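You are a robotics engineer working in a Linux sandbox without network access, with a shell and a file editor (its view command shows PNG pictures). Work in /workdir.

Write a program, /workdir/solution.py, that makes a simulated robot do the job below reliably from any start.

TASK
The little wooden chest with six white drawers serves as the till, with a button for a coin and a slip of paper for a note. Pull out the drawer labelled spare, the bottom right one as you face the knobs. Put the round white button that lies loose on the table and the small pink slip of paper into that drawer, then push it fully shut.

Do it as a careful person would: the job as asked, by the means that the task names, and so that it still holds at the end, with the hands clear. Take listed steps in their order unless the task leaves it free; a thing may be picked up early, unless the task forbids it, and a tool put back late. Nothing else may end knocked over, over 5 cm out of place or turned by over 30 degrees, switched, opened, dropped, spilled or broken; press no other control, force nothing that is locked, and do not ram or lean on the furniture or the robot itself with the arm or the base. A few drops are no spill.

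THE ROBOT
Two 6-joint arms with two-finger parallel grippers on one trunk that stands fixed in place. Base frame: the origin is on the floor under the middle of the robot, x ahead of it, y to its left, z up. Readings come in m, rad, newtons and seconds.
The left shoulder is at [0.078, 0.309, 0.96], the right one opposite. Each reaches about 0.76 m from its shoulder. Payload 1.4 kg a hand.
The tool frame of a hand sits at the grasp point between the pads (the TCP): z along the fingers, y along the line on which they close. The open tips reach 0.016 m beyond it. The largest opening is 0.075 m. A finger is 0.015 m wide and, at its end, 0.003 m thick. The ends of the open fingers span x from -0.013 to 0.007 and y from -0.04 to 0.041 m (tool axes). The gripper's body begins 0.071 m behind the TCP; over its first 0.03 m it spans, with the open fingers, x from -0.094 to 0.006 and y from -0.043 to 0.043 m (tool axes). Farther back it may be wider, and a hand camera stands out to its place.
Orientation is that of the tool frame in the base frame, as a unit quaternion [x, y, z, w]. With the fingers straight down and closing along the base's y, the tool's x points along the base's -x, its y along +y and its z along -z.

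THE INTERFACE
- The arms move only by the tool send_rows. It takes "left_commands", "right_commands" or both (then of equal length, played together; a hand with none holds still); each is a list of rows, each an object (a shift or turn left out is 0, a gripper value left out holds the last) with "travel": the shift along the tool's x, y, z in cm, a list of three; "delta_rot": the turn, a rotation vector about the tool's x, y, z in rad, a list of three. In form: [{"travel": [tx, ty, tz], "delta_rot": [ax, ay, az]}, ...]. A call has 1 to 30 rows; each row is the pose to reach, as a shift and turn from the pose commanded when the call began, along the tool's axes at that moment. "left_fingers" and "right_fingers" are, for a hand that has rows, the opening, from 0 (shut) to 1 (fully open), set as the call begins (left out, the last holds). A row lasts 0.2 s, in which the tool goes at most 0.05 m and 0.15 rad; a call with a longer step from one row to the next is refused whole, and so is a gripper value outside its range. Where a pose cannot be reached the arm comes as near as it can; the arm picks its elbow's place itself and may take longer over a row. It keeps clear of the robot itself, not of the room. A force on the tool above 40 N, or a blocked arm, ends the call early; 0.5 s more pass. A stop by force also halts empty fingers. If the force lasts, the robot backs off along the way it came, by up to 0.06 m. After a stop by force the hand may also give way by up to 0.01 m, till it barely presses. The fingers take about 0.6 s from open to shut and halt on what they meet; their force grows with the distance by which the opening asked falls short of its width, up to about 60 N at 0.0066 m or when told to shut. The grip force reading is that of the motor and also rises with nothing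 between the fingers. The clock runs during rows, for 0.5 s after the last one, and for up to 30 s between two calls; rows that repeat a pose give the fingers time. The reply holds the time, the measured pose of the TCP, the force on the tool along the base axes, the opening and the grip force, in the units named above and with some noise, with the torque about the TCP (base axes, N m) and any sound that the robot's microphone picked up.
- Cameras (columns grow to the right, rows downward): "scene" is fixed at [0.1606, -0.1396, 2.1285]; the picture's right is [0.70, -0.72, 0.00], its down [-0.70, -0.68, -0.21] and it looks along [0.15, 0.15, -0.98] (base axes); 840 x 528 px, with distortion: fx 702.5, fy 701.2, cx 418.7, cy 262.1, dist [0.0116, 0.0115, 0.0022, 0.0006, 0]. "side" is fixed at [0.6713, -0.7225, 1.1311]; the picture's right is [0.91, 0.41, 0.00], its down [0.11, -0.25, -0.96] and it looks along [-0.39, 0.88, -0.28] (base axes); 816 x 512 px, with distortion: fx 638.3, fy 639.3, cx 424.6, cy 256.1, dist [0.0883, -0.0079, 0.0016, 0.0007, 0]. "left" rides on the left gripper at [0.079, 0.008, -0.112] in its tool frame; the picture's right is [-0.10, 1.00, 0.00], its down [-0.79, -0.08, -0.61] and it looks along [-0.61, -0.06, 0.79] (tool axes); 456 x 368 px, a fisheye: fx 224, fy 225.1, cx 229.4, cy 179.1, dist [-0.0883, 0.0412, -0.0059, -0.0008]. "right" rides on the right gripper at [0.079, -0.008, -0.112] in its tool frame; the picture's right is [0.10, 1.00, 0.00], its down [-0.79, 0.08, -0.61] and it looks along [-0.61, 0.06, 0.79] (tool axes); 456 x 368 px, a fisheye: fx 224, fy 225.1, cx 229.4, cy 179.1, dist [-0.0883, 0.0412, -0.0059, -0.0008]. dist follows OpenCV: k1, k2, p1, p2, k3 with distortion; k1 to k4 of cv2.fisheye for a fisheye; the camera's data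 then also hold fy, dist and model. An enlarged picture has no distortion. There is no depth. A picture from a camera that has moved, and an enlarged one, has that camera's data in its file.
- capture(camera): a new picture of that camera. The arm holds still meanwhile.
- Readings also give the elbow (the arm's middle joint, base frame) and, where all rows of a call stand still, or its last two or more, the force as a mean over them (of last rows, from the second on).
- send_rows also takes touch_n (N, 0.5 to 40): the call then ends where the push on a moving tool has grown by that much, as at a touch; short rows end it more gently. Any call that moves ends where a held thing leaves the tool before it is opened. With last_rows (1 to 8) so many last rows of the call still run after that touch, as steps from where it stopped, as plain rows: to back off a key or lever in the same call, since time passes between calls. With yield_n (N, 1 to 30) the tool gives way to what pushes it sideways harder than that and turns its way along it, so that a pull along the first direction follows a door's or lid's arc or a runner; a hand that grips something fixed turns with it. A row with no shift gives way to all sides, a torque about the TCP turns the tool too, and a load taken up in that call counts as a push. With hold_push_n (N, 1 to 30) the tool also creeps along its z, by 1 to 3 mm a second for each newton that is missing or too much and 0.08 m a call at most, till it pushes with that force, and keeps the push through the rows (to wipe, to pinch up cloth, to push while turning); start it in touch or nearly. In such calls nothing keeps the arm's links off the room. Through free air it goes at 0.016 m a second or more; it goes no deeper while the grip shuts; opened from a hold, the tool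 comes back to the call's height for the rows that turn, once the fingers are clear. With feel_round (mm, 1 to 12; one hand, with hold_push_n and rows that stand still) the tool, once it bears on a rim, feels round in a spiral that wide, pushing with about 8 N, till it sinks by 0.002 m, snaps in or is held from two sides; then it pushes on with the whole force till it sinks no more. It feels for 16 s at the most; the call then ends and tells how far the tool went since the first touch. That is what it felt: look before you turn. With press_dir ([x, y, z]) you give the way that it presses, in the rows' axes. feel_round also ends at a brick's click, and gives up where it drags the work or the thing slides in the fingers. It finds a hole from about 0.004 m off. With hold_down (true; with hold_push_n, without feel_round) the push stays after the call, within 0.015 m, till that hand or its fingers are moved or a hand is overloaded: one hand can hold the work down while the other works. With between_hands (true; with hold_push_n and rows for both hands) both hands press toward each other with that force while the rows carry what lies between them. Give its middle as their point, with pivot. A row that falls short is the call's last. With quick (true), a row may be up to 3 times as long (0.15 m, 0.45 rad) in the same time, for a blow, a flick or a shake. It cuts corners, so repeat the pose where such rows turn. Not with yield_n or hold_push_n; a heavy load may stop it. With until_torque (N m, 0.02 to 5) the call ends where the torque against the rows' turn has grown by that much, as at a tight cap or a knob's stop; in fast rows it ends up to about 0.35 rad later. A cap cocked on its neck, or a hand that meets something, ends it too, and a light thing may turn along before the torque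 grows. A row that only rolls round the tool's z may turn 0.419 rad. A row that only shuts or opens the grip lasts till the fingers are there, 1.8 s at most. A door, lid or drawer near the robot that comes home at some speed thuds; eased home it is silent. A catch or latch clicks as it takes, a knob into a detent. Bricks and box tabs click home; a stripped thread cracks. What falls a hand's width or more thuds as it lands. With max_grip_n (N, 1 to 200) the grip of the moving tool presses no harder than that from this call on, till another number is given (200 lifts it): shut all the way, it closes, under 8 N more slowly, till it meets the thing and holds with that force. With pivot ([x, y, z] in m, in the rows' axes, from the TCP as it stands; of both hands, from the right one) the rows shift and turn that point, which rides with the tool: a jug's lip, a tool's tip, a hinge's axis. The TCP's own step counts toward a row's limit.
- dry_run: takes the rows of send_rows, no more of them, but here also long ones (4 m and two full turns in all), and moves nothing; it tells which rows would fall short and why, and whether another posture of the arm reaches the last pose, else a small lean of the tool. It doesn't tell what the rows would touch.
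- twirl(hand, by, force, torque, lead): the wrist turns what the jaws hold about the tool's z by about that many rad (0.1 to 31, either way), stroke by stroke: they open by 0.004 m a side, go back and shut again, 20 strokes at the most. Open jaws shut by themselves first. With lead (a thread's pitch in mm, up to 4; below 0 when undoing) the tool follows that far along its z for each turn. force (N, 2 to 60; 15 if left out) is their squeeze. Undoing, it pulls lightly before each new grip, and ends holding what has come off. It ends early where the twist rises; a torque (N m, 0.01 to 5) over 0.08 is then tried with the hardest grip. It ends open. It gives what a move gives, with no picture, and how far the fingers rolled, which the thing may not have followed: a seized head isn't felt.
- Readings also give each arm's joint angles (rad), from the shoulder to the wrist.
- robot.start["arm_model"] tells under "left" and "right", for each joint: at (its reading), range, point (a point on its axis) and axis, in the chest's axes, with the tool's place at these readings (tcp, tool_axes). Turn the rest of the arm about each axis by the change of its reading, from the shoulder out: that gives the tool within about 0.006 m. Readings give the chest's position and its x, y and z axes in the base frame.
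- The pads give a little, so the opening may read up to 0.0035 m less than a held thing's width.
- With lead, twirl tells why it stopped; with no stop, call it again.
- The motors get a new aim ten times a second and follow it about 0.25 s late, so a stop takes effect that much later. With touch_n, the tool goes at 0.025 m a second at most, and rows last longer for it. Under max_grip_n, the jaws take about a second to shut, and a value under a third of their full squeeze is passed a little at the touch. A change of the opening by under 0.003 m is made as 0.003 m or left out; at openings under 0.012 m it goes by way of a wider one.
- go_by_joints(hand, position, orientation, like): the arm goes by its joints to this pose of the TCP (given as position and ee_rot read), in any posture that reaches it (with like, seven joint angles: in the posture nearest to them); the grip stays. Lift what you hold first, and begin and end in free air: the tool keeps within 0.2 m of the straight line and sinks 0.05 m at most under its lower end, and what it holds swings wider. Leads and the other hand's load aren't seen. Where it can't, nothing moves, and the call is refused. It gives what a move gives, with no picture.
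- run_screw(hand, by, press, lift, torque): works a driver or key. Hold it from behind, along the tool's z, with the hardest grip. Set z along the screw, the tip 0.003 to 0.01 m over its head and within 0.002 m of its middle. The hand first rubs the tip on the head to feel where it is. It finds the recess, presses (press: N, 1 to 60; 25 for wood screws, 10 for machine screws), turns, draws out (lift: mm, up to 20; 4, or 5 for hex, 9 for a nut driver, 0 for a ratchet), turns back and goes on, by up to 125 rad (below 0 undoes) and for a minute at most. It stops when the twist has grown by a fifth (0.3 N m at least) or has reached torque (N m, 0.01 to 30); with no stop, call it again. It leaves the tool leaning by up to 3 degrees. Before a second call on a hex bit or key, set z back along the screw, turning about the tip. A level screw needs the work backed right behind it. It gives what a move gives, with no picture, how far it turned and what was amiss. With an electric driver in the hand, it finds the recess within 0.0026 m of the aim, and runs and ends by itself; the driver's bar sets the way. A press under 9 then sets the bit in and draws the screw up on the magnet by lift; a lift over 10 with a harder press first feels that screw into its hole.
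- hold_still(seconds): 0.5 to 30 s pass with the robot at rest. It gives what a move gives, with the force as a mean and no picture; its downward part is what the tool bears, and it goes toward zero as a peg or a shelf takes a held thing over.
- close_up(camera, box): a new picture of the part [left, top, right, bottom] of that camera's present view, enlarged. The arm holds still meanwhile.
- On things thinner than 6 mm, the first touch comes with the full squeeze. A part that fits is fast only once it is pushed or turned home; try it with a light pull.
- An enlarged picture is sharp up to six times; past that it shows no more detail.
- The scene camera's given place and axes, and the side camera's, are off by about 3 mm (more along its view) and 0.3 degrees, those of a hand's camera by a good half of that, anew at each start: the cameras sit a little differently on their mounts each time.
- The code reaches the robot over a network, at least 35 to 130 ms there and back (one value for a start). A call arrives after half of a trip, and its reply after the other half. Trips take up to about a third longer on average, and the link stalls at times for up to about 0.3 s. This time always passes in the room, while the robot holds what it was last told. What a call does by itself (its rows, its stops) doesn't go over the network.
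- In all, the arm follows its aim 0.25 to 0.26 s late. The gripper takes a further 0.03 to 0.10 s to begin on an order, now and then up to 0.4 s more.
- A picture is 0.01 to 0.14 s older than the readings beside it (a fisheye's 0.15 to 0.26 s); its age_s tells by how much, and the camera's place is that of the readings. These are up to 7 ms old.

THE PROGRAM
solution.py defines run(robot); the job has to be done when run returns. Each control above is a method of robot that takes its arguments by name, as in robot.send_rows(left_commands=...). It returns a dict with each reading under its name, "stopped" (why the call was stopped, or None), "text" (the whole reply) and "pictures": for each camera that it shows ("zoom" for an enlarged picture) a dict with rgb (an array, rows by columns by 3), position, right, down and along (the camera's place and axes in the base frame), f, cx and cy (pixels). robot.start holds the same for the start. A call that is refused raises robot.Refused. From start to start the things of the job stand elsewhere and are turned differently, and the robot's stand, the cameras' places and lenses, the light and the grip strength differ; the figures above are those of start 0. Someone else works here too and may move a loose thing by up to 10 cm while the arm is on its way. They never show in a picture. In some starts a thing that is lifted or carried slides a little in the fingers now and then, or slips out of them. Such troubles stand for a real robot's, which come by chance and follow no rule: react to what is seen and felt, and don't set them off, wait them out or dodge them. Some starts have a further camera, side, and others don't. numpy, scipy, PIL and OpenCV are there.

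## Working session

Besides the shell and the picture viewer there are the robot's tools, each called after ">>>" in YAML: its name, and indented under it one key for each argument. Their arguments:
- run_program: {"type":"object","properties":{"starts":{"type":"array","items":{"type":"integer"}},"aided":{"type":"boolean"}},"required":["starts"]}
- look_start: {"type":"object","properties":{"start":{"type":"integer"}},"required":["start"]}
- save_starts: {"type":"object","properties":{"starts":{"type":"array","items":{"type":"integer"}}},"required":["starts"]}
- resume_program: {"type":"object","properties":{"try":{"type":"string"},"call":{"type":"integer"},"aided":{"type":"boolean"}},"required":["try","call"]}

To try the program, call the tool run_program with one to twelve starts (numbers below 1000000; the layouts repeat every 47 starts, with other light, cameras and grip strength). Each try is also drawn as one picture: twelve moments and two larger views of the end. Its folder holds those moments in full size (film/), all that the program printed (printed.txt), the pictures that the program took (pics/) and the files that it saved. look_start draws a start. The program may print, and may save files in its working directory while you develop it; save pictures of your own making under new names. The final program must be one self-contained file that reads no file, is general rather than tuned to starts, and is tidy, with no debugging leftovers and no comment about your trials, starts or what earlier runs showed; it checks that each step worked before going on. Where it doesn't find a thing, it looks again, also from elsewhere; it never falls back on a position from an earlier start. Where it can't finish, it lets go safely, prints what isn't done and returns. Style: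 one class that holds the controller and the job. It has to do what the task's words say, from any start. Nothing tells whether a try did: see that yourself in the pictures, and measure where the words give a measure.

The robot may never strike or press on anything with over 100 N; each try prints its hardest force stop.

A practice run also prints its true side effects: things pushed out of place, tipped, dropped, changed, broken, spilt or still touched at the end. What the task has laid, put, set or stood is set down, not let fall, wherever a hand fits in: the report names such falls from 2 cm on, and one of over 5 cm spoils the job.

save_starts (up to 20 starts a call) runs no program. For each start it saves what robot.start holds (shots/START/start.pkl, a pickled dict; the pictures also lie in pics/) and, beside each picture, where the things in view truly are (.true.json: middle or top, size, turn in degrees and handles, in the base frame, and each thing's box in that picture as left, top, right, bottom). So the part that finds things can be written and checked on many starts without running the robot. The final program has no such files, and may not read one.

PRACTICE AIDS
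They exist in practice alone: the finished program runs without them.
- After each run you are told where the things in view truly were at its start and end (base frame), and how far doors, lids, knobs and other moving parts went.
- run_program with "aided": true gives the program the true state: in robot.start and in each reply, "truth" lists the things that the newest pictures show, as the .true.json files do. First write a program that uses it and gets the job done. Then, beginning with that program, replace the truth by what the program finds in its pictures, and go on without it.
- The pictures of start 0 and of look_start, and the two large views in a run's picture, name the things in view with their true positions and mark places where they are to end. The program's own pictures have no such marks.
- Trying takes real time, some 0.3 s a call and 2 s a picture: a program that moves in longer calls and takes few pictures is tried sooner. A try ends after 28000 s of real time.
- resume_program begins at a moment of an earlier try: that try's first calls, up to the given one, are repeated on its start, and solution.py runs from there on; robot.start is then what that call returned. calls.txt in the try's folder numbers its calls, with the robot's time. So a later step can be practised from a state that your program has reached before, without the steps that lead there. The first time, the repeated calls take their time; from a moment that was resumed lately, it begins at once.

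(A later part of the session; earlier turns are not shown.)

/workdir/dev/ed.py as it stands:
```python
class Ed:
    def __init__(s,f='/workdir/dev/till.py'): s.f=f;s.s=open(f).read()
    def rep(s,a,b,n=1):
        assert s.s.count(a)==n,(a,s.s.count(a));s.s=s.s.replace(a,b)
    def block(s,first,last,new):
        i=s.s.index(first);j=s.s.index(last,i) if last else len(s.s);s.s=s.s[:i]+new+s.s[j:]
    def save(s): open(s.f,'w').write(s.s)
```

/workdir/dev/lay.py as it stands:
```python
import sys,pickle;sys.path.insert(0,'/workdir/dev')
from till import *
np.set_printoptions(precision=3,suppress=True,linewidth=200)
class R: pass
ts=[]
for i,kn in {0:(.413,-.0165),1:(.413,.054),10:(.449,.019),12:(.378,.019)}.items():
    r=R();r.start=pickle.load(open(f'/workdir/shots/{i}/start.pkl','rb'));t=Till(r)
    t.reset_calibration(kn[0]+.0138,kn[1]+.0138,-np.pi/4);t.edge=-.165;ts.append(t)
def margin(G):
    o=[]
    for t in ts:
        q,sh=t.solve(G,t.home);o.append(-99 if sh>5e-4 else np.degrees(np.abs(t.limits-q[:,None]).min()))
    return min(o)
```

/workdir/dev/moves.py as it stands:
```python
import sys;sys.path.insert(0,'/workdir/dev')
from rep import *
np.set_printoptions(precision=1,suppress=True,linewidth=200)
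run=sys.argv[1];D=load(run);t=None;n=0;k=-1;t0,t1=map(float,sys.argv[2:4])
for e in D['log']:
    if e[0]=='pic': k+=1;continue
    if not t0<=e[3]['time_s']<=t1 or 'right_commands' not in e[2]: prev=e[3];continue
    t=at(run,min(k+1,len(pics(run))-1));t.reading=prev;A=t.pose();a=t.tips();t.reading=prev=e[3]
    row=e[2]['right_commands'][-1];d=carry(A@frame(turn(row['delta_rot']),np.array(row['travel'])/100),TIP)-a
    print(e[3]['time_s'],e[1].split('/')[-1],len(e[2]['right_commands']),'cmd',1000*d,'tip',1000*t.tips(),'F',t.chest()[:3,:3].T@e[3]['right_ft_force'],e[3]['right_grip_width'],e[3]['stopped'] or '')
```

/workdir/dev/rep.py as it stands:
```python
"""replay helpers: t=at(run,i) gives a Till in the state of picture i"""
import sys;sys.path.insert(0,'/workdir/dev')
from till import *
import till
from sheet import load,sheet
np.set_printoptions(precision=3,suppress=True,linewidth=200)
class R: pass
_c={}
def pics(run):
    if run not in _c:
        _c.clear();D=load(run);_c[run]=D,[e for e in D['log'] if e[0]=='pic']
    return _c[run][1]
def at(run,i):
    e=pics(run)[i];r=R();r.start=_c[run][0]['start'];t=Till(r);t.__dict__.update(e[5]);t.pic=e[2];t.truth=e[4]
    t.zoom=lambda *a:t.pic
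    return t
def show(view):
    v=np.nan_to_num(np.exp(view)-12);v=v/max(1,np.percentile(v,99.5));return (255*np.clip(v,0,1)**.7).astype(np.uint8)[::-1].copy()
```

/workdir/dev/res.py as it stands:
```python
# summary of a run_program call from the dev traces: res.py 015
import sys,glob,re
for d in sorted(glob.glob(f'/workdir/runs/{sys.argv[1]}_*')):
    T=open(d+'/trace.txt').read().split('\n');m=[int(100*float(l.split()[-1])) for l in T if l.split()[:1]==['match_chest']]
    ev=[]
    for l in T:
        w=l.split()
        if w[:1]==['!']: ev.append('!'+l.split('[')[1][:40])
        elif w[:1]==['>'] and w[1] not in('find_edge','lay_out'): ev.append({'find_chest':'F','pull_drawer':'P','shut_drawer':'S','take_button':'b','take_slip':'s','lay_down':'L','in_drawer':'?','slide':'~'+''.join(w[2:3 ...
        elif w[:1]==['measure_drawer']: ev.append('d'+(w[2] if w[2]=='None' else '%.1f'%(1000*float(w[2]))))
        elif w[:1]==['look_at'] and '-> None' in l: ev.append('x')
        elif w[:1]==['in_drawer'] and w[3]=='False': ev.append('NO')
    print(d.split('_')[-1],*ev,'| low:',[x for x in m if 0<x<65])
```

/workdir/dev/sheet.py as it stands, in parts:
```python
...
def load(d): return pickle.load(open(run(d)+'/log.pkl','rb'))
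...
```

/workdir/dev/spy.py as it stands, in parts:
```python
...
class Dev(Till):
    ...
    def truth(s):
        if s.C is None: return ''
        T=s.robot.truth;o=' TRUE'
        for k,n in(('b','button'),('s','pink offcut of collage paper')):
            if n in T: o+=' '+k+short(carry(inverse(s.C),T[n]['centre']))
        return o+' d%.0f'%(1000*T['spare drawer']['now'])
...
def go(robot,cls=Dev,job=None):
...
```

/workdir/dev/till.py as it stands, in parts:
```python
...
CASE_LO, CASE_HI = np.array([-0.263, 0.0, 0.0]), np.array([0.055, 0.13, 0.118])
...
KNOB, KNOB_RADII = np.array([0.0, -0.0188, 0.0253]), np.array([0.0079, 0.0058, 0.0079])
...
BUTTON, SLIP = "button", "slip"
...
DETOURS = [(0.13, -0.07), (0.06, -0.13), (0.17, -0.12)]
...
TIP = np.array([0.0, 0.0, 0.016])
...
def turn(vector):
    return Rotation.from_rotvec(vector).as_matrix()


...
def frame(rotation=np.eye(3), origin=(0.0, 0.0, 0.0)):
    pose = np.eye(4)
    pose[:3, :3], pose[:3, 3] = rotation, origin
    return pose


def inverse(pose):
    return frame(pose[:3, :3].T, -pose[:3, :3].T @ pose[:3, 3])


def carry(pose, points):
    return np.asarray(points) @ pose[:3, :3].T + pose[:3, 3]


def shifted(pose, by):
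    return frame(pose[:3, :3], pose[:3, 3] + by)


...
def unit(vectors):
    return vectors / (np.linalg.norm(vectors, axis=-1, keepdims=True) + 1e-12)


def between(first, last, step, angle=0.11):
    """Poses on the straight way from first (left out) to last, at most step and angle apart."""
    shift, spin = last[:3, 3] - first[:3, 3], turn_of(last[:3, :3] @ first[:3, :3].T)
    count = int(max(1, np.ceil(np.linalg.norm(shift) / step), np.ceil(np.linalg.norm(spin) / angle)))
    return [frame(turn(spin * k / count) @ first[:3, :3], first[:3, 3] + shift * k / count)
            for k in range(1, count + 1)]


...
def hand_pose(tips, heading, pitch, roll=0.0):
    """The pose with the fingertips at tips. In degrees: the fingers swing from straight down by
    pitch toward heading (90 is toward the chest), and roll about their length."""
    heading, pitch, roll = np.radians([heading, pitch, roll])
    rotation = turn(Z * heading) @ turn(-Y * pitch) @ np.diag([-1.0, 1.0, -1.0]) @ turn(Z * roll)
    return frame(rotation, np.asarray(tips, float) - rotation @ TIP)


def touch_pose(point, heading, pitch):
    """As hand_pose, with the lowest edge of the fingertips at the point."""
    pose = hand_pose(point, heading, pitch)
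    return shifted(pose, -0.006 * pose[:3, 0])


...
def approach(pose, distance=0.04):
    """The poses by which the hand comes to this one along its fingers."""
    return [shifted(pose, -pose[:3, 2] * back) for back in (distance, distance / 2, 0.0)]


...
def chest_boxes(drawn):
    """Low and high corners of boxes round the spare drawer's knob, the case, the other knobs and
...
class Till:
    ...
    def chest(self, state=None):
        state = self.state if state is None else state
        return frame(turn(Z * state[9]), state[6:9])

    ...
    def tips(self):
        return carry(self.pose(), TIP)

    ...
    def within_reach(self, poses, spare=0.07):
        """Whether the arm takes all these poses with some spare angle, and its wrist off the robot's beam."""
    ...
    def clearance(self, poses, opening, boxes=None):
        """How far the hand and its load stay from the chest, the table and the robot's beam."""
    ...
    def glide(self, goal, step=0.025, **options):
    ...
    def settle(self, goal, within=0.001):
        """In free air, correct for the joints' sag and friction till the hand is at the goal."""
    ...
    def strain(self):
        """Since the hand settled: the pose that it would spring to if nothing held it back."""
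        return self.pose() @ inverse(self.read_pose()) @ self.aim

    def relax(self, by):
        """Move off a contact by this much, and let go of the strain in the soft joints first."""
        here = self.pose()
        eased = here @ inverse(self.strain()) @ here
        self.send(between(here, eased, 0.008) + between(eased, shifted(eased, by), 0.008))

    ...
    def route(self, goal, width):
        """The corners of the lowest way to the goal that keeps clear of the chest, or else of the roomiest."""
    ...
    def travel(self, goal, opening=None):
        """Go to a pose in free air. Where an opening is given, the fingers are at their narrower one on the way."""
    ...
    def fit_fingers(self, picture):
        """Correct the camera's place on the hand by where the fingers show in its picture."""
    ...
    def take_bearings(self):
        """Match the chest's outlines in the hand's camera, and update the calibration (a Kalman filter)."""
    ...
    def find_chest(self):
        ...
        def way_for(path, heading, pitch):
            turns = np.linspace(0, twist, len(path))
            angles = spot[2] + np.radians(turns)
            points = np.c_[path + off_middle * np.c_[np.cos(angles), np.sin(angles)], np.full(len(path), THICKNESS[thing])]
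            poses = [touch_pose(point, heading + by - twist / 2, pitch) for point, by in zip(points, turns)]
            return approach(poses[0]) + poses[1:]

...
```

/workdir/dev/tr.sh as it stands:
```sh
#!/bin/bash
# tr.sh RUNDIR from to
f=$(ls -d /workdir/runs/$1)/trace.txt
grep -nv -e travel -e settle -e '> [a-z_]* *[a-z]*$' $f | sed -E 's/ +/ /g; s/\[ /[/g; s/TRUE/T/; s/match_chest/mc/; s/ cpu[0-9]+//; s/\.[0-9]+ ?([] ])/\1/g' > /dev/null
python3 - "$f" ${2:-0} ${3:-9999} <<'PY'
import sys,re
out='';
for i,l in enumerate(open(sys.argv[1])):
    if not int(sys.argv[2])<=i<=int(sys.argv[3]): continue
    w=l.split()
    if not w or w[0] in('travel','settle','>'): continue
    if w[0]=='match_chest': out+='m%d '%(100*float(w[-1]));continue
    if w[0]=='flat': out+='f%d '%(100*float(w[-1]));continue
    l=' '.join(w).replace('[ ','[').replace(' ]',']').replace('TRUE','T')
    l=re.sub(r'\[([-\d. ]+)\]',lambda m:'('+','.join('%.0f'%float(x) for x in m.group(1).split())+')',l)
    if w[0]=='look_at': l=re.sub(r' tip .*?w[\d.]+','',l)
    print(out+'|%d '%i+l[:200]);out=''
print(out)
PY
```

```bash
cd /workdir; cat > /tmp/g.py <<'EOF'
import sys;sys.path.insert(0,'/workdir/dev')
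from lay import *
B=np.load('/workdir/dev/buttons.npy')[:47]
def tp(pt,h,p):
    P=hand_pose(pt,h,p);return shifted(P,-0.006*np.sign(p)*P[:3,0])
for i in (11,40,21,37,1):
    res=[]
    for h in range(-120,271,10):
        for p in (-55,-45,-35,-25,-15,-5,5,15,25,35,45,50):
            way=approach(tp((*B[i],0),h,p));ts[0].edge=-.16
            c=ts[0].clearance(way,.03,chest_boxes(0.))
            if c>-.002: res.append((c,h,p,way))
    res.sort(key=lambda r:-r[0]);print(i,(1000*B[i]).round())
    for t in ts[2:4]:
        o=[]
        for r in res:
            if t.within_reach(r[3],.03): o.append('%.0f:h%dp%d'%(1000*r[0],r[1],r[2]))
            if len(o)>5: break
        print('   ',*o)
    print('    any',*['%.0f:h%dp%d'%(1000*r[0],r[1],r[2]) for r in res[:5]])
EOF
python3 /tmp/g.py; dev/tr.sh 015_start40 20 75 | grep look_at | sed -E 's/\[[0-9]+\/[0-9]+ //; s/ s\(.*//' | cut -c1-100 | head -5;  python3 dev/moves.py 15_40 36 50 | cut -c1-90
```

```text
11 [-17. -25.]
    -1:h210p-35
   
    any 2:h-120p-25 2:h240p-25 2:h250p-25 2:h-110p-25 2:h-120p-15
40 [ 33. -31.]
    5:h-40p-25 5:h100p50 4:h110p50 4:h120p50 4:h100p45 4:h90p50
    5:h-40p-25 5:h100p50 4:h110p50 4:h120p50 4:h100p45 4:h90p50
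    any 9:h-70p-25 8:h-60p-25 7:h-60p-15 7:h-70p-15 7:h-80p-25
21 [95. 75.]
    4:h130p50 1:h120p50 -0:h110p50 -0:h100p50
    21:h-30p-15 19:h-40p-15 17:h-40p-25 17:h-30p-25 9:h-40p-5 4:h140p50
    any 22:h-10p-15 22:h0p-15 22:h10p-15 22:h-20p-15 22:h20p-15
37 [93. 60.]
    4:h140p50 1:h130p50 -2:h120p50
    21:h-20p-15 19:h-30p-15 17:h-40p-25 17:h-30p-25 17:h-20p-25 16:h-40p-15
    any 22:h-10p-15 22:h0p-15 22:h10p-15 21:h-20p-15 21:h20p-15
1 [ 58. -45.]
    22:h90p50 22:h80p50 21:h100p45 21:h90p45 20:h-40p-15 20:h110p45
    22:h90p50 22:h80p50 21:h100p45 21:h90p45 20:h-40p-15 20:h110p45
    any 22:h-100p-15 22:h-90p-15 22:h-60p-15 22:h-50p-15 22:h260p-15
f100 f100 |22 look_at button (34,-32,0) -> (32,-31,0) t22] T b(32,-31,2)
m77 f99 f95 f100 |27 look_at slip (-134,-80,1833) -> (-135,-80,1833) t24] T b(32,-31,2)
m86 f40 |37 look_at button (33,-72,-3) -> None t43] T b(32,-31,2)
m78 f100 f100 f100 |46 look_at button (34,-32,0) -> (32,-31,0) t48] T b(32,-31,2)
m85 f42 |56 look_at button (33,-72,-3) -> None t67] T b(32,-31,2)
37.2 slide 4 cmd [  0.9 -20.2   0.7] tip [ 32.6 -59.1   6. ] F [ 0.7  4.  -2.4] 0.0 
38.4 slide 3 cmd [  1.6 -11.9  -3.5] tip [ 34.1 -68.1   5.9] F [ 1.2  5.6 -2.3] 0.0 
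39.1 slide 1 cmd [-0.  -2.4 -0.5] tip [ 34.4 -71.    5.7] F [-1.   3.4 -4.1] 0.0 
40.5 relax 4 cmd [-0.1 12.7 20.4] tip [ 32.5 -76.    9.8] F [-1.4  1.3  0. ] 0.0 
41.7 travel 3 cmd [  7.5 -21.3  47.1] tip [ 40.  -96.1  58.2] F [-0.1  6.2 -3. ] 0.0 
45.5 travel 6 cmd [41.4 19.6 82. ] tip [ 78.1 -88.6 151.7] F [-1.5 -7.2 -1.6] 0.0 
47.3 grip 3 cmd [ 0. -0.  0.] tip [ 79.1 -87.9 151. ] F [-0.8 -4.7 -1.6] 0.0749 
```

```bash
cd /workdir; cat > solution.py <<'EOF'
import sys;sys.path.insert(0,'/workdir/dev')
from spy import *
def job(s):
    s.fit_fingers(s.lens);s.find_chest();s.edge=-.16
    def true():
        s.robot.capture(camera='scene');return carry(inverse(s.C),s.robot.truth['button']['centre'])
    for pitch,op,depth in [(3,0,.008),(12,0,.008),(12,.008,.008),(25,0,.008),(25,.008,.008),(35,0,.008),(35,.008,.008),(47,0,.008),(47,.008,.008),(47,0,.016),(47,.008,.016),(35,0,.016),(12,0,.016),(-15,0,.008)]:
        b=true();d=np.array([0,-.03,0]) if b[1]>-.055 else np.array([0,.03,0])
        P=touch_pose((*b[:2],.004),110,pitch)
        if pitch<0: P=shifted(hand_pose((*b[:2],.004),110,pitch),.006*P[:3,0])
        try: s.travel(shifted(P,-.03*P[:3,2]),op)
        except RuntimeError: continue
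        s.take_bearings();s.settle(shifted(P,-.008*P[:3,2]));s.glide(shifted(P,-.004*Z),.003)
        zs=[];t0=None
        for pose in [P]+between(P,shifted(P,d),.01):
            press=s.tips()[2]-carry(s.strain(),TIP)[2]
            s.glide(shifted(pose,Z*(s.tips()[2]-carry(pose,TIP)[2]+press-depth)),.004)
            if t0 is None: t0=s.tips()
            zs.append('%.1f/%.0f'%(1000*(s.tips()[2]-carry(P,TIP)[2]),s.reading['right_ft_force'][2]))
        mv=s.tips()-t0;s.relax(.02*Z);s.glide(shifted(s.pose(),.03*Z));b2=true()
        print(pitch,op,depth,'at',(1000*(t0-carry(P,TIP))[:2]).round(),'hand',(1000*mv[:2]).round(),'btn',(1000*(b2-b)[:2]).round(),*zs)
def run(robot): go(robot,job=job)
EOF
```

```text
(no output)
```

>>> run_program:
  starts: [8]
  aided: true

```text
start 8: the program ran to its end; ended at 223 s after 213 calls; force stops 0; side effects: none; picture: runs/016_start8/film.png
truly, at the start (base frame, m): spare drawer middle [0.459, 0.03, 0.782], slid to 0.0 (shut 0.0, open 0.095); button middle [0.487, -0.142, 0.762], turned 122.0 degrees; pink offcut of collage paper middle [0.276, 0.035, 0.761], its own corners [[0.276, 0.006, 0.76], [0.301, 0.05, 0.76], [0.275, 0.065, 0.76], [0.25, 0.021, 0.76]], 100% lying open; brown offcut of collage paper middle [0.283, 0.545, 0.761], its own corners [[0.263, 0.523, 0.76], [0.311, 0.538, 0.76], [0.302, 0.566, 0.76], [0.254, 0.552, 0.76]], 100% lying open; papered torso middle [0.171, 0.517, 0.766], turned -45.0 degrees; buds drawer middle [0.312, 0.177, 0.838], slid to 0.0 (shut 0.0, open 0.095); pearl flourish middle [0.23, 0.611, 0.762], turned -45.0 degrees; buttons drawer middle [0.459, 0.03, 0.838], slid to 0.0 (shut 0.0, open 0.095); white torso middle [0.118, 0.57, 0.766], turned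 -45.0 degrees; peach-rose dress form middle [0.503, 0.361, 0.779], turned -38.0 degrees; pearl flourish middle [0.201, 0.64, 0.762], turned -45.0 degrees; blossoms drawer middle [0.386, 0.103, 0.838], slid to 0.0 (shut 0.0, open 0.095); glue sticks drawer middle [0.312, 0.177, 0.782], slid to 0.0 (shut 0.0, open 0.095); flourish card middle [0.187, 0.654, 0.76], turned -45.0 degrees; pearl-trimmed dress form middle [0.581, 0.315, 0.872], turned -57.0 degrees; rhinestone flourish middle [0.172, 0.669, 0.762], turned -45.0 degrees
truly, at the end (base frame, m): spare drawer middle [0.458, 0.03, 0.782], slid to 0.0 (shut 0.0, open 0.095); button middle [0.469, -0.112, 0.762], turned 133.0 degrees; pink offcut of collage paper middle [0.276, 0.035, 0.761], its own corners [[0.276, 0.006, 0.76], [0.301, 0.05, 0.76], [0.275, 0.065, 0.76], [0.25, 0.021, 0.76]], 100% lying open; buttons drawer middle [0.458, 0.03, 0.838], slid to 0.0001 (shut 0.0, open 0.095); white paper rose middle [0.627, 0.018, 0.772], turned -180.0 degrees; cameos drawer middle [0.385, 0.104, 0.782], slid to 0.0 (shut 0.0, open 0.095); white paper rose middle [0.66, -0.016, 0.772], turned -82.0 degrees; blossoms drawer middle [0.385, 0.104, 0.838], slid to 0.0 (shut 0.0, open 0.095); brown offcut of collage paper middle [0.283, 0.545, 0.761], its own corners [[0.263, 0.523, 0.76], [0.311, 0.538, 0.76], [0.302, 0.566, 0.76], [0.254, 0.552, 0.76]], 100% lying open; trim chest middle [0.398, 0.118, 0.819], turned -45.0 degrees; green rose tray middle [0.661, 0.018, 0.767], turned -45.0 degrees; papered torso middle [0.171, 0.517, 0.766], turned -45.0 degrees; white paper rose middle [0.661, 0.053, 0.772], turned -126.0 degrees; white paper rose middle [0.696, 0.018, 0.772], turned 36.0 degrees; buds drawer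 middle [0.312, 0.178, 0.838], slid to 0.0 (shut 0.0, open 0.095); pearl flourish middle [0.23, 0.611, 0.762], turned -45.0 degrees
truly, parts that move: spare drawer slides from 0 (shut) to 95 (open) mm: 0 at the start, 0 to 0 on the way, 0 at the end; buds drawer slides from 0 (shut) to 95 (open) mm: 0 at the start, 0 to 0 on the way, 0 at the end; buttons drawer slides from 0 (shut) to 95 (open) mm: 0 at the start, 0 to 0.1 on the way, 0.1 at the end; blossoms drawer slides from 0 (shut) to 95 (open) mm: 0 at the start, 0 to 0 on the way, 0 at the end; glue sticks drawer slides from 0 (shut) to 95 (open) mm: 0 at the start, 0 to 0 on the way, 0 at the end; cameos drawer slides from 0 (shut) to 95 (open) mm: 0 at the start, 0 to 0 on the way, 0 at the end
3 0 0.008 at [-0. -0.] hand [ 2. 31.] btn [ 4. 28.] 0.7/4 0.5/3 0.8/4 0.9/3
12 0 0.008 at [-0. -0.] hand [  2. -30.] btn [ -1. -30.] 0.6/3 0.8/4 0.6/2 0.5/0
12 0.008 0.008 at [1. 1.] hand [-1. 29.] btn [ 0. 25.] 0.7/2 0.6/3 0.7/3 0.9/2
25 0 0.008 at [1. 3.] hand [ -2. -33.] btn [ -4. -28.] 1.1/3 1.2/0 0.7/1 0.8/0
25 0.008 0.008 at [1. 2.] hand [-1. 27.] btn [-1. 27.] 1.2/3 1.1/2 1.1/3 1.0/3
35 0 0.008 at [1. 2.] hand [ -1. -32.] btn [ -1. -23.] 3.6/2 0.6/-1 0.5/0 0.2/-0
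35 0.008 0.008 at [2. 1.] hand [-2. 29.] btn [-4. 25.] 0.4/2 0.8/3 0.7/3 0.7/4
47 0 0.008 at [1. 4.] hand [ -2. -29.] btn [-1. -3.] 0.4/3 0.3/2 -3.1/-1 -3.3/-0
47 0.008 0.008 at [1. 4.] hand [ -2. -30.] btn [ 1. -1.] 0.7/5 0.9/0 -2.8/-1 -3.2/-2
47 0 0.016 at [4. 9.] hand [ -6. -37.] btn [-15. -35.] -2.8/4 -2.7/0 -2.7/-1 -3.5/1
47 0.008 0.016 at [4. 9.] hand [-5.  7.] btn [-1.  0.] 0.4/4 0.1/6 -2.9/7 -3.3/12
35 0 0.016 at [2. 6.] hand [-3. 23.] btn [-2. 28.] 0.2/5 0.0/6 0.0/6 0.1/5
12 0 0.016 at [0. 4.] hand [  2. -37.] btn [-8. -6.] 9.8/12 8.8/12 -3.4/8 -4.0/14
```

```bash
cd /workdir
cat > /tmp/g.py <<'EOF'
import sys;sys.path.insert(0,'/workdir/dev')
from lay import *
B=np.load('/workdir/dev/buttons.npy')[:47]
def tp(pt,h,p,l):
    h,p,l=np.radians([h,p,l]);R=turn(Z*h)@turn(X*l)@turn(-Y*p)@np.diag([-1.,1,-1]);P=frame(R,np.array(pt)-R@TIP)
    return shifted(P,R[:,:2]@((.006,.003)*np.sign(R[2,:2].round(3))))
for b in (B[11],B[40],B[37],np.array([-.05,-.02]),np.array([0.0,-.02]),np.array([.07,.06])):
    res=[];away=unit(b-np.clip(b,CASE_LO[:2],CASE_HI[:2]));knob=np.array([0,KNOB[1]]);st=b+.004*unit(away+unit(b-knob)*(b[1]<0))
    for h in range(-40,221,10):
        for p,l in [(12,0),(22,0),(34,0),(-25,0)]+[(p,s*l) for p,l in((3,34),(12,32),(24,24),(-12,32),(-24,24)) for s in(-1,1)]:
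            P=tp((*st,.004),h,p,l);way=approach(P)+[shifted(P,np.r_[.04*away,0])];ts[0].edge=-.16
            c=ts[0].clearance(way,0.,chest_boxes(0.))
            if c>-.008: res.append((c,h,p,l,way))
    res.sort(key=lambda r:-r[0]);print((1000*b).round())
    for t in ts[2:4]:
        o=[]
        for r in res:
            if t.within_reach(r[4],.05): o.append('%.1f:h%dp%dl%d'%(1000*r[0],*r[1:4]))
            if len(o)>5: break
        print('   ',*o)
EOF
python3 /tmp/g.py
```

```text
[-17. -25.]
    11.4:h190p3l-34 11.4:h180p3l-34 11.2:h200p3l-34 9.4:h170p12l-32 9.0:h180p12l-32 8.5:h190p12l-32
    11.4:h190p3l-34 11.4:h180p3l-34 11.2:h200p3l-34 9.4:h170p12l-32 9.0:h180p12l-32 8.5:h190p12l-32
[ 33. -31.]
    25.2:h-30p3l34 24.8:h-20p3l34 24.6:h-10p3l34 24.5:h0p3l34 23.7:h10p12l32 22.9:h10p3l34
    25.2:h-30p3l34 24.8:h-20p3l34 24.6:h-10p3l34 24.5:h0p3l34 23.7:h10p12l32 22.9:h10p3l34
[93. 60.]
    20.8:h30p12l32 19.7:h20p3l34 11.8:h-40p-24l24 11.8:h-30p-24l24 11.8:h-20p-24l24 11.5:h50p24l24
    28.8:h90p24l24 26.9:h40p12l32 26.9:h50p12l32 26.9:h60p12l32 26.5:h80p24l24 26.5:h30p3l34
[-50. -20.]
    13.6:h-20p3l34 13.6:h200p3l-34 13.5:h-20p12l32 13.4:h190p3l-34 13.4:h-10p3l34 13.3:h-10p12l32
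    13.6:h200p3l-34 13.4:h-10p3l34 13.3:h-10p12l32 13.3:h190p12l-32 13.2:h0p12l32 13.2:h180p12l-32
[  0. -20.]
    0.6:h0p3l34 0.6:h180p3l-34 0.4:h-10p3l34 0.4:h190p3l-34 0.2:h-20p3l34 0.2:h200p3l-34
    0.6:h0p3l34 0.6:h180p3l-34 0.4:h-10p3l34 0.4:h190p3l-34 0.2:h-20p3l34 0.2:h200p3l-34
[70. 60.]
    14.2:h20p3l34 9.4:h40p12l32 8.5:h-30p-24l24 8.0:h-20p-24l24 7.5:h10p3l34 6.5:h30p12l32
    16.5:h30p3l34 15.8:h40p3l34 15.2:h50p3l34 14.6:h60p12l32 14.2:h70p12l32 14.2:h20p3l34
```

```bash
cd /workdir; python3 - <<'EOF'
import sys;sys.path.insert(0,'dev')
from ed import Ed
e=Ed();rep,block=e.rep,e.block
block("def hand_pose(","def release_pose",'''def hand_pose(tips, heading, pitch, roll=0.0, lean=0.0):
    """The pose with the fingertips at tips. In degrees: the fingers swing from straight down by
    pitch toward heading (90 is toward the chest), lean to its left, and roll about their length."""
    heading, pitch, roll, lean = np.radians([heading, pitch, roll, lean])
    rotation = turn(Z * heading) @ turn(X * lean) @ turn(-Y * pitch) @ np.diag([-1.0, 1.0, -1.0]) @ turn(Z * roll)
    return frame(rotation, np.asarray(tips, float) - rotation @ TIP)


def touch_pose(point, heading, pitch, lean=0.0):
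    """As hand_pose, with the lowest edge of the fingertips at the point."""
    pose = hand_pose(point, heading, pitch, 0.0, lean)
    return shifted(pose, pose[:3, :2] @ ((0.006, 0.003) * np.sign(pose[2, :2].round(3))))


''')
block("\n# Headings of the hand","\n# The robot.",'''
# Ways to hold the hand over the table, the preferred ones first: headings; pitch and lean for sliding
# things, which the fingertips grip only while they stand fairly upright.
HEADINGS = sorted(range(-20, 181, 10), key=lambda heading: abs(heading - 108))
UPRIGHT = [(12, 0), (22, 0), (32, 0)]
LEANING = [(pitch, side * lean) for pitch, lean in ((20, 18), (10, 27), (3, 31)) for side in (-1, 1)]

# Points on the way round the chest.
DETOURS = [(0.13, -0.07), (0.06, -0.13), (0.17, -0.12)]
''')
rep('''        opening, off_middle, depth = (0.014, 0.008, 0.005) if thing == SLIP else (0.0, 0.0, 0.008)
''','''        opening, off_middle, depth = (0.014, 0.008, 0.005) if thing == SLIP else (0.0, 0.0, 0.008)
        stances, enough = (UPRIGHT + [(42, 0)], 0.012) if thing == SLIP else (UPRIGHT + LEANING, 0.007)
''')
rep("def way_for(path, heading, pitch):","def way_for(path, heading, pitch, lean):")
rep("heading + by - twist / 2, pitch)","heading + by - twist / 2, pitch, lean)")
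rep("way_for(path, heading, pitch) for pitch in (12, 22, 32, 42, 48) for heading in HEADINGS","way_for(path, heading, *stance) for stance in stances for heading in HEADINGS")
rep("opening, 0.012, 0.001)","opening, enough, 0.0)")
rep("start = spot + 0.004 * unit","start = spot + 0.003 * unit")
e.save()
EOF
python3 dev/plan.py | tr '|' '\n' | grep -e DRAG -e NO | tr '\n' ' '; cat > solution.py <<'EOF'
import sys;sys.path.insert(0,'/workdir/dev')
from spy import *
def run(robot): go(robot)
EOF
```

```text
 11:DRAG h111p29 c8   21:NONE   26:DRAG h89p29 c6   33:DRAG h100p32 c11   37:DRAG h89p29 c6   40:DRAG h60p27 c9  
```

>>> run_program:
  starts: [105,87,84]
  aided: true

```text
start 105: the program ran to its end; ended at 289 s after 245 calls; force stops 0; side effects: none; picture: runs/017_start105/film.png
truly, at the start (base frame, m): spare drawer middle [0.495, 0.065, 0.782], slid to 0.0 (shut 0.0, open 0.095); button middle [0.433, 0.027, 0.762], turned -133.0 degrees; pink offcut of collage paper middle [0.311, 0.071, 0.761], its own corners [[0.312, 0.042, 0.76], [0.337, 0.085, 0.76], [0.311, 0.1, 0.76], [0.286, 0.057, 0.76]], 100% lying open; papered torso middle [0.206, 0.553, 0.766], turned -45.0 degrees; brown offcut of collage paper middle [0.318, 0.58, 0.761], its own corners [[0.298, 0.558, 0.76], [0.346, 0.573, 0.76], [0.337, 0.602, 0.76], [0.29, 0.587, 0.76]], 100% lying open; white torso middle [0.153, 0.606, 0.766], turned -45.0 degrees; pearl flourish middle [0.265, 0.647, 0.762], turned -45.0 degrees; buds drawer middle [0.348, 0.212, 0.838], slid to 0.0 (shut 0.0, open 0.095); blossoms drawer middle [0.421, 0.139, 0.838], slid to 0.0 (shut 0.0, open 0.095); buttons drawer middle [0.495, 0.065, 0.838], slid to 0.0 (shut 0.0, open 0.095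); pearl flourish middle [0.236, 0.676, 0.762], turned -45.0 degrees; flourish card middle [0.222, 0.69, 0.76], turned -45.0 degrees; glue sticks drawer middle [0.348, 0.212, 0.782], slid to 0.0 (shut 0.0, open 0.095); rhinestone flourish middle [0.207, 0.704, 0.762], turned -45.0 degrees; bare torso middle [0.1, 0.659, 0.766], turned -45.0 degrees; cameos drawer middle [0.421, 0.139, 0.782], slid to 0.0 (shut 0.0, open 0.095)
truly, at the end (base frame, m): spare drawer middle [0.495, 0.065, 0.782], slid to -0.0 (shut 0.0, open 0.095); button middle [0.494, 0.065, 0.773], turned -154.0 degrees; pink offcut of collage paper middle [0.51, 0.07, 0.774], its own corners [[0.503, 0.042, 0.774], [0.538, 0.077, 0.771], [0.517, 0.098, 0.772], [0.482, 0.063, 0.776]], 100% lying open; buttons drawer middle [0.495, 0.065, 0.838], slid to 0.0 (shut 0.0, open 0.095); blossoms drawer middle [0.421, 0.139, 0.838], slid to 0.0 (shut 0.0, open 0.095); cameos drawer middle [0.421, 0.139, 0.782], slid to 0.0 (shut 0.0, open 0.095); papered torso middle [0.206, 0.553, 0.766], turned -45.0 degrees; trim chest middle [0.435, 0.152, 0.819], turned -45.0 degrees; white paper rose middle [0.662, 0.054, 0.772], turned -180.0 degrees; brown offcut of collage paper middle [0.318, 0.58, 0.761], its own corners [[0.298, 0.558, 0.76], [0.346, 0.573, 0.76], [0.337, 0.602, 0.76], [0.29, 0.587, 0.76]], 100% lying open; white paper rose middle [0.696, 0.019, 0.772], turned -82.0 degrees; white torso middle [0.153, 0.606, 0.766], turned -45.0 degrees; pearl flourish middle [0.265, 0.647, 0.762], turned -45.0 degrees; green rose tray middle [0.696, 0.053, 0.767], turned -45.0 degrees; buds drawer middle [0.348, 0.212, 0.838], slid to 0.0 (shut 0.0, open 0.095); white paper rose middle [0.697, 0.088, 0.772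], turned -126.0 degrees
truly, parts that move: spare drawer slides from 0 (shut) to 95 (open) mm: 0 at the start, 0 to 93.7 on the way, -0 at the end; buds drawer slides from 0 (shut) to 95 (open) mm: 0 at the start, 0 to 0 on the way, 0 at the end; blossoms drawer slides from 0 (shut) to 95 (open) mm: 0 at the start, 0 to 0 on the way, 0 at the end; buttons drawer slides from 0 (shut) to 95 (open) mm: 0 at the start, 0 to 0 on the way, 0 at the end; glue sticks drawer slides from 0 (shut) to 95 (open) mm: 0 at the start, 0 to 0 on the way, 0 at the end; cameos drawer slides from 0 (shut) to 95 (open) mm: 0 at the start, 0 to 0 on the way, 0 at the end
Done: the button and the slip are in the drawer, and it is shut.

start 87: the program ran to its end; ended at 312 s after 261 calls; force stops 0; side effects: none; picture: runs/017_start87/film.png
truly, at the start (base frame, m): spare drawer middle [0.459, 0.03, 0.782], slid to 0.0 (shut 0.0, open 0.095); button middle [0.428, -0.047, 0.762], turned -112.0 degrees; pink offcut of collage paper middle [0.276, 0.035, 0.761], its own corners [[0.276, 0.006, 0.76], [0.301, 0.05, 0.76], [0.275, 0.065, 0.76], [0.25, 0.021, 0.76]], 100% lying open; brown offcut of collage paper middle [0.283, 0.545, 0.761], its own corners [[0.263, 0.523, 0.76], [0.311, 0.538, 0.76], [0.302, 0.566, 0.76], [0.254, 0.552, 0.76]], 100% lying open; papered torso middle [0.171, 0.517, 0.766], turned -45.0 degrees; pearl flourish middle [0.23, 0.611, 0.762], turned -45.0 degrees; white torso middle [0.118, 0.57, 0.766], turned -45.0 degrees; buds drawer middle [0.312, 0.177, 0.838], slid to 0.0 (shut 0.0, open 0.095); pearl flourish middle [0.201, 0.64, 0.762], turned -45.0 degrees; buttons drawer middle [0.459, 0.03, 0.838], slid to 0.0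 (shut 0.0, open 0.095); flourish card middle [0.187, 0.654, 0.76], turned -45.0 degrees; peach-rose dress form middle [0.503, 0.361, 0.779], turned -38.0 degrees; rhinestone flourish middle [0.172, 0.669, 0.762], turned -45.0 degrees; blossoms drawer middle [0.386, 0.103, 0.838], slid to 0.0 (shut 0.0, open 0.095); glue sticks drawer middle [0.312, 0.177, 0.782], slid to 0.0 (shut 0.0, open 0.095); white lace strip middle [0.233, 0.7, 0.761], its own corners [[0.163, 0.758, 0.76], [0.278, 0.622, 0.76], [0.303, 0.642, 0.76], [0.187, 0.779, 0.761]], 100% lying open
truly, at the end (base frame, m): spare drawer middle [0.459, 0.03, 0.782], slid to 0.0 (shut 0.0, open 0.095); button middle [0.459, 0.032, 0.773], turned -33.0 degrees; pink offcut of collage paper middle [0.461, 0.025, 0.774], its own corners [[0.454, -0.003, 0.773], [0.49, 0.032, 0.773], [0.469, 0.053, 0.774], [0.433, 0.018, 0.774]], 100% lying open; buttons drawer middle [0.459, 0.03, 0.838], slid to 0.0 (shut 0.0, open 0.095); blossoms drawer middle [0.386, 0.103, 0.838], slid to 0.0 (shut 0.0, open 0.095); cameos drawer middle [0.386, 0.103, 0.782], slid to 0.0 (shut 0.0, open 0.095); trim chest middle [0.399, 0.117, 0.819], turned -45.0 degrees; brown offcut of collage paper middle [0.283, 0.545, 0.761], its own corners [[0.263, 0.523, 0.76], [0.311, 0.538, 0.76], [0.302, 0.566, 0.76], [0.254, 0.552, 0.76]], 100% lying open; papered torso middle [0.171, 0.517, 0.766], turned -45.0 degrees; white paper rose middle [0.627, 0.018, 0.772], turned -180.0 degrees; white paper rose middle [0.66, -0.016, 0.772], turned -82.0 degrees; pearl flourish middle [0.23, 0.611, 0.762], turned -45.0 degrees; green rose tray middle [0.661, 0.018, 0.767], turned -45.0 degrees; white torso middle [0.118, 0.57, 0.766], turned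 -45.0 degrees; buds drawer middle [0.312, 0.177, 0.838], slid to 0.0 (shut 0.0, open 0.095); pearl flourish middle [0.201, 0.64, 0.762], turned -45.0 degrees
truly, parts that move: spare drawer slides from 0 (shut) to 95 (open) mm: 0 at the start, 0 to 93.5 on the way, 0 at the end; buds drawer slides from 0 (shut) to 95 (open) mm: 0 at the start, 0 to 0 on the way, 0 at the end; buttons drawer slides from 0 (shut) to 95 (open) mm: 0 at the start, 0 to 0 on the way, 0 at the end; blossoms drawer slides from 0 (shut) to 95 (open) mm: 0 at the start, 0 to 0 on the way, 0 at the end; glue sticks drawer slides from 0 (shut) to 95 (open) mm: 0 at the start, 0 to 0 on the way, 0 at the end; cameos drawer slides from 0 (shut) to 95 (open) mm: 0 at the start, 0 to 0 on the way, 0 at the end
Stopped: the hand has no free way
Done: the button and the slip are in the drawer, and it is shut.

start 84: the program ran to its end; ended at 251 s after 206 calls; force stops 0; side effects: none; picture: runs/017_start84/film.png
truly, at the start (base frame, m): spare drawer middle [0.459, 0.03, 0.782], slid to 0.0 (shut 0.0, open 0.095); button middle [0.535, -0.025, 0.762], turned 148.0 degrees; pink offcut of collage paper middle [0.276, 0.035, 0.761], its own corners [[0.276, 0.006, 0.76], [0.301, 0.05, 0.76], [0.275, 0.065, 0.76], [0.25, 0.021, 0.76]], 100% lying open; buds drawer middle [0.312, 0.177, 0.838], slid to 0.0 (shut 0.0, open 0.095); blossoms drawer middle [0.386, 0.103, 0.838], slid to 0.0 (shut 0.0, open 0.095); trim chest middle [0.399, 0.117, 0.819], turned -45.0 degrees; glue sticks drawer middle [0.312, 0.177, 0.782], slid to 0.0 (shut 0.0, open 0.095); cameos drawer middle [0.386, 0.103, 0.782], slid to 0.0 (shut 0.0, open 0.095); buttons drawer middle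 [0.459, 0.03, 0.838], slid to 0.0 (shut 0.0, open 0.095); pearl-trimmed dress form middle [0.581, 0.315, 0.872], turned -57.0 degrees; peach-rose dress form middle [0.503, 0.361, 0.779], turned -38.0 degrees; white paper rose middle [0.627, 0.018, 0.772], turned -180.0 degrees; kraft paper sheet middle [0.534, 0.379, 0.761], its own corners [[0.218, 0.398, 0.76], [0.564, 0.052, 0.76], [0.861, 0.35, 0.76], [0.516, 0.695, 0.76]], 100% lying open; white paper rose middle [0.661, 0.053, 0.772], turned -126.0 degrees; green rose tray middle [0.661, 0.018, 0.767], turned -45.0 degrees
truly, at the end (base frame, m): spare drawer middle [0.46, 0.03, 0.782], slid to 0.0 (shut 0.0, open 0.095); button middle [0.458, 0.028, 0.773], turned 134.0 degrees; pink offcut of collage paper middle [0.468, 0.03, 0.774], its own corners [[0.462, 0.002, 0.774], [0.496, 0.038, 0.772], [0.475, 0.059, 0.773], [0.44, 0.023, 0.775]], 100% lying open; buttons drawer middle [0.46, 0.03, 0.838], slid to 0.0001 (shut 0.0, open 0.095); blossoms drawer middle [0.386, 0.103, 0.838], slid to 0.0 (shut 0.0, open 0.095); cameos drawer middle [0.386, 0.103, 0.782], slid to 0.0 (shut 0.0, open 0.095); trim chest middle [0.4, 0.117, 0.819], turned -45.0 degrees; brown offcut of collage paper middle [0.283, 0.545, 0.761], its own corners [[0.263, 0.523, 0.76], [0.311, 0.538, 0.76], [0.302, 0.566, 0.76], [0.254, 0.552, 0.76]], 100% lying open; papered torso middle [0.171, 0.517, 0.766], turned -45.0 degrees; white paper rose middle [0.627, 0.018, 0.772], turned -180.0 degrees; white paper rose middle [0.66, -0.016, 0.772], turned -82.0 degrees; pearl flourish middle [0.23, 0.611, 0.762], turned -45.0 degrees; white torso middle [0.118, 0.57, 0.766], turned -45.0 degrees; green rose tray middle [0.661, 0.018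, 0.767], turned -45.0 degrees; pearl flourish middle [0.201, 0.64, 0.762], turned -45.0 degrees; white paper rose middle [0.661, 0.053, 0.772], turned -126.0 degrees
truly, parts that move: spare drawer slides from 0 (shut) to 95 (open) mm: 0 at the start, 0 to 93.5 on the way, 0 at the end; buds drawer slides from 0 (shut) to 95 (open) mm: 0 at the start, 0 to 0 on the way, 0 at the end; blossoms drawer slides from 0 (shut) to 95 (open) mm: 0 at the start, 0 to 0 on the way, 0 at the end; glue sticks drawer slides from 0 (shut) to 95 (open) mm: 0 at the start, 0 to 0 on the way, 0 at the end; cameos drawer slides from 0 (shut) to 95 (open) mm: 0 at the start, 0 to 0 on the way, 0 at the end; buttons drawer slides from 0 (shut) to 95 (open) mm: 0 at the start, 0 to 0.1 on the way, 0.1 at the end
Done: the button and the slip are in the drawer, and it is shut.
```

```bash
cd /workdir; python3 dev/res.py 017
```

```text
start105 F d0.0 b ~b b L ~s P d93.5 b L ? s ~s s ~s s L ? S !'heard: thud'] d0.0 | low: [62, 61]
start84 F d0.0 b ~b ~s P d93.0 b L ? s ~s s L ? S d0.0 | low: [61]
start87 F d0.0 b ~b b F d-0.5 b L ~s P d94.0 b L ? s ~s s L ? S !'heard: thud'] d0.0 | low: []
```

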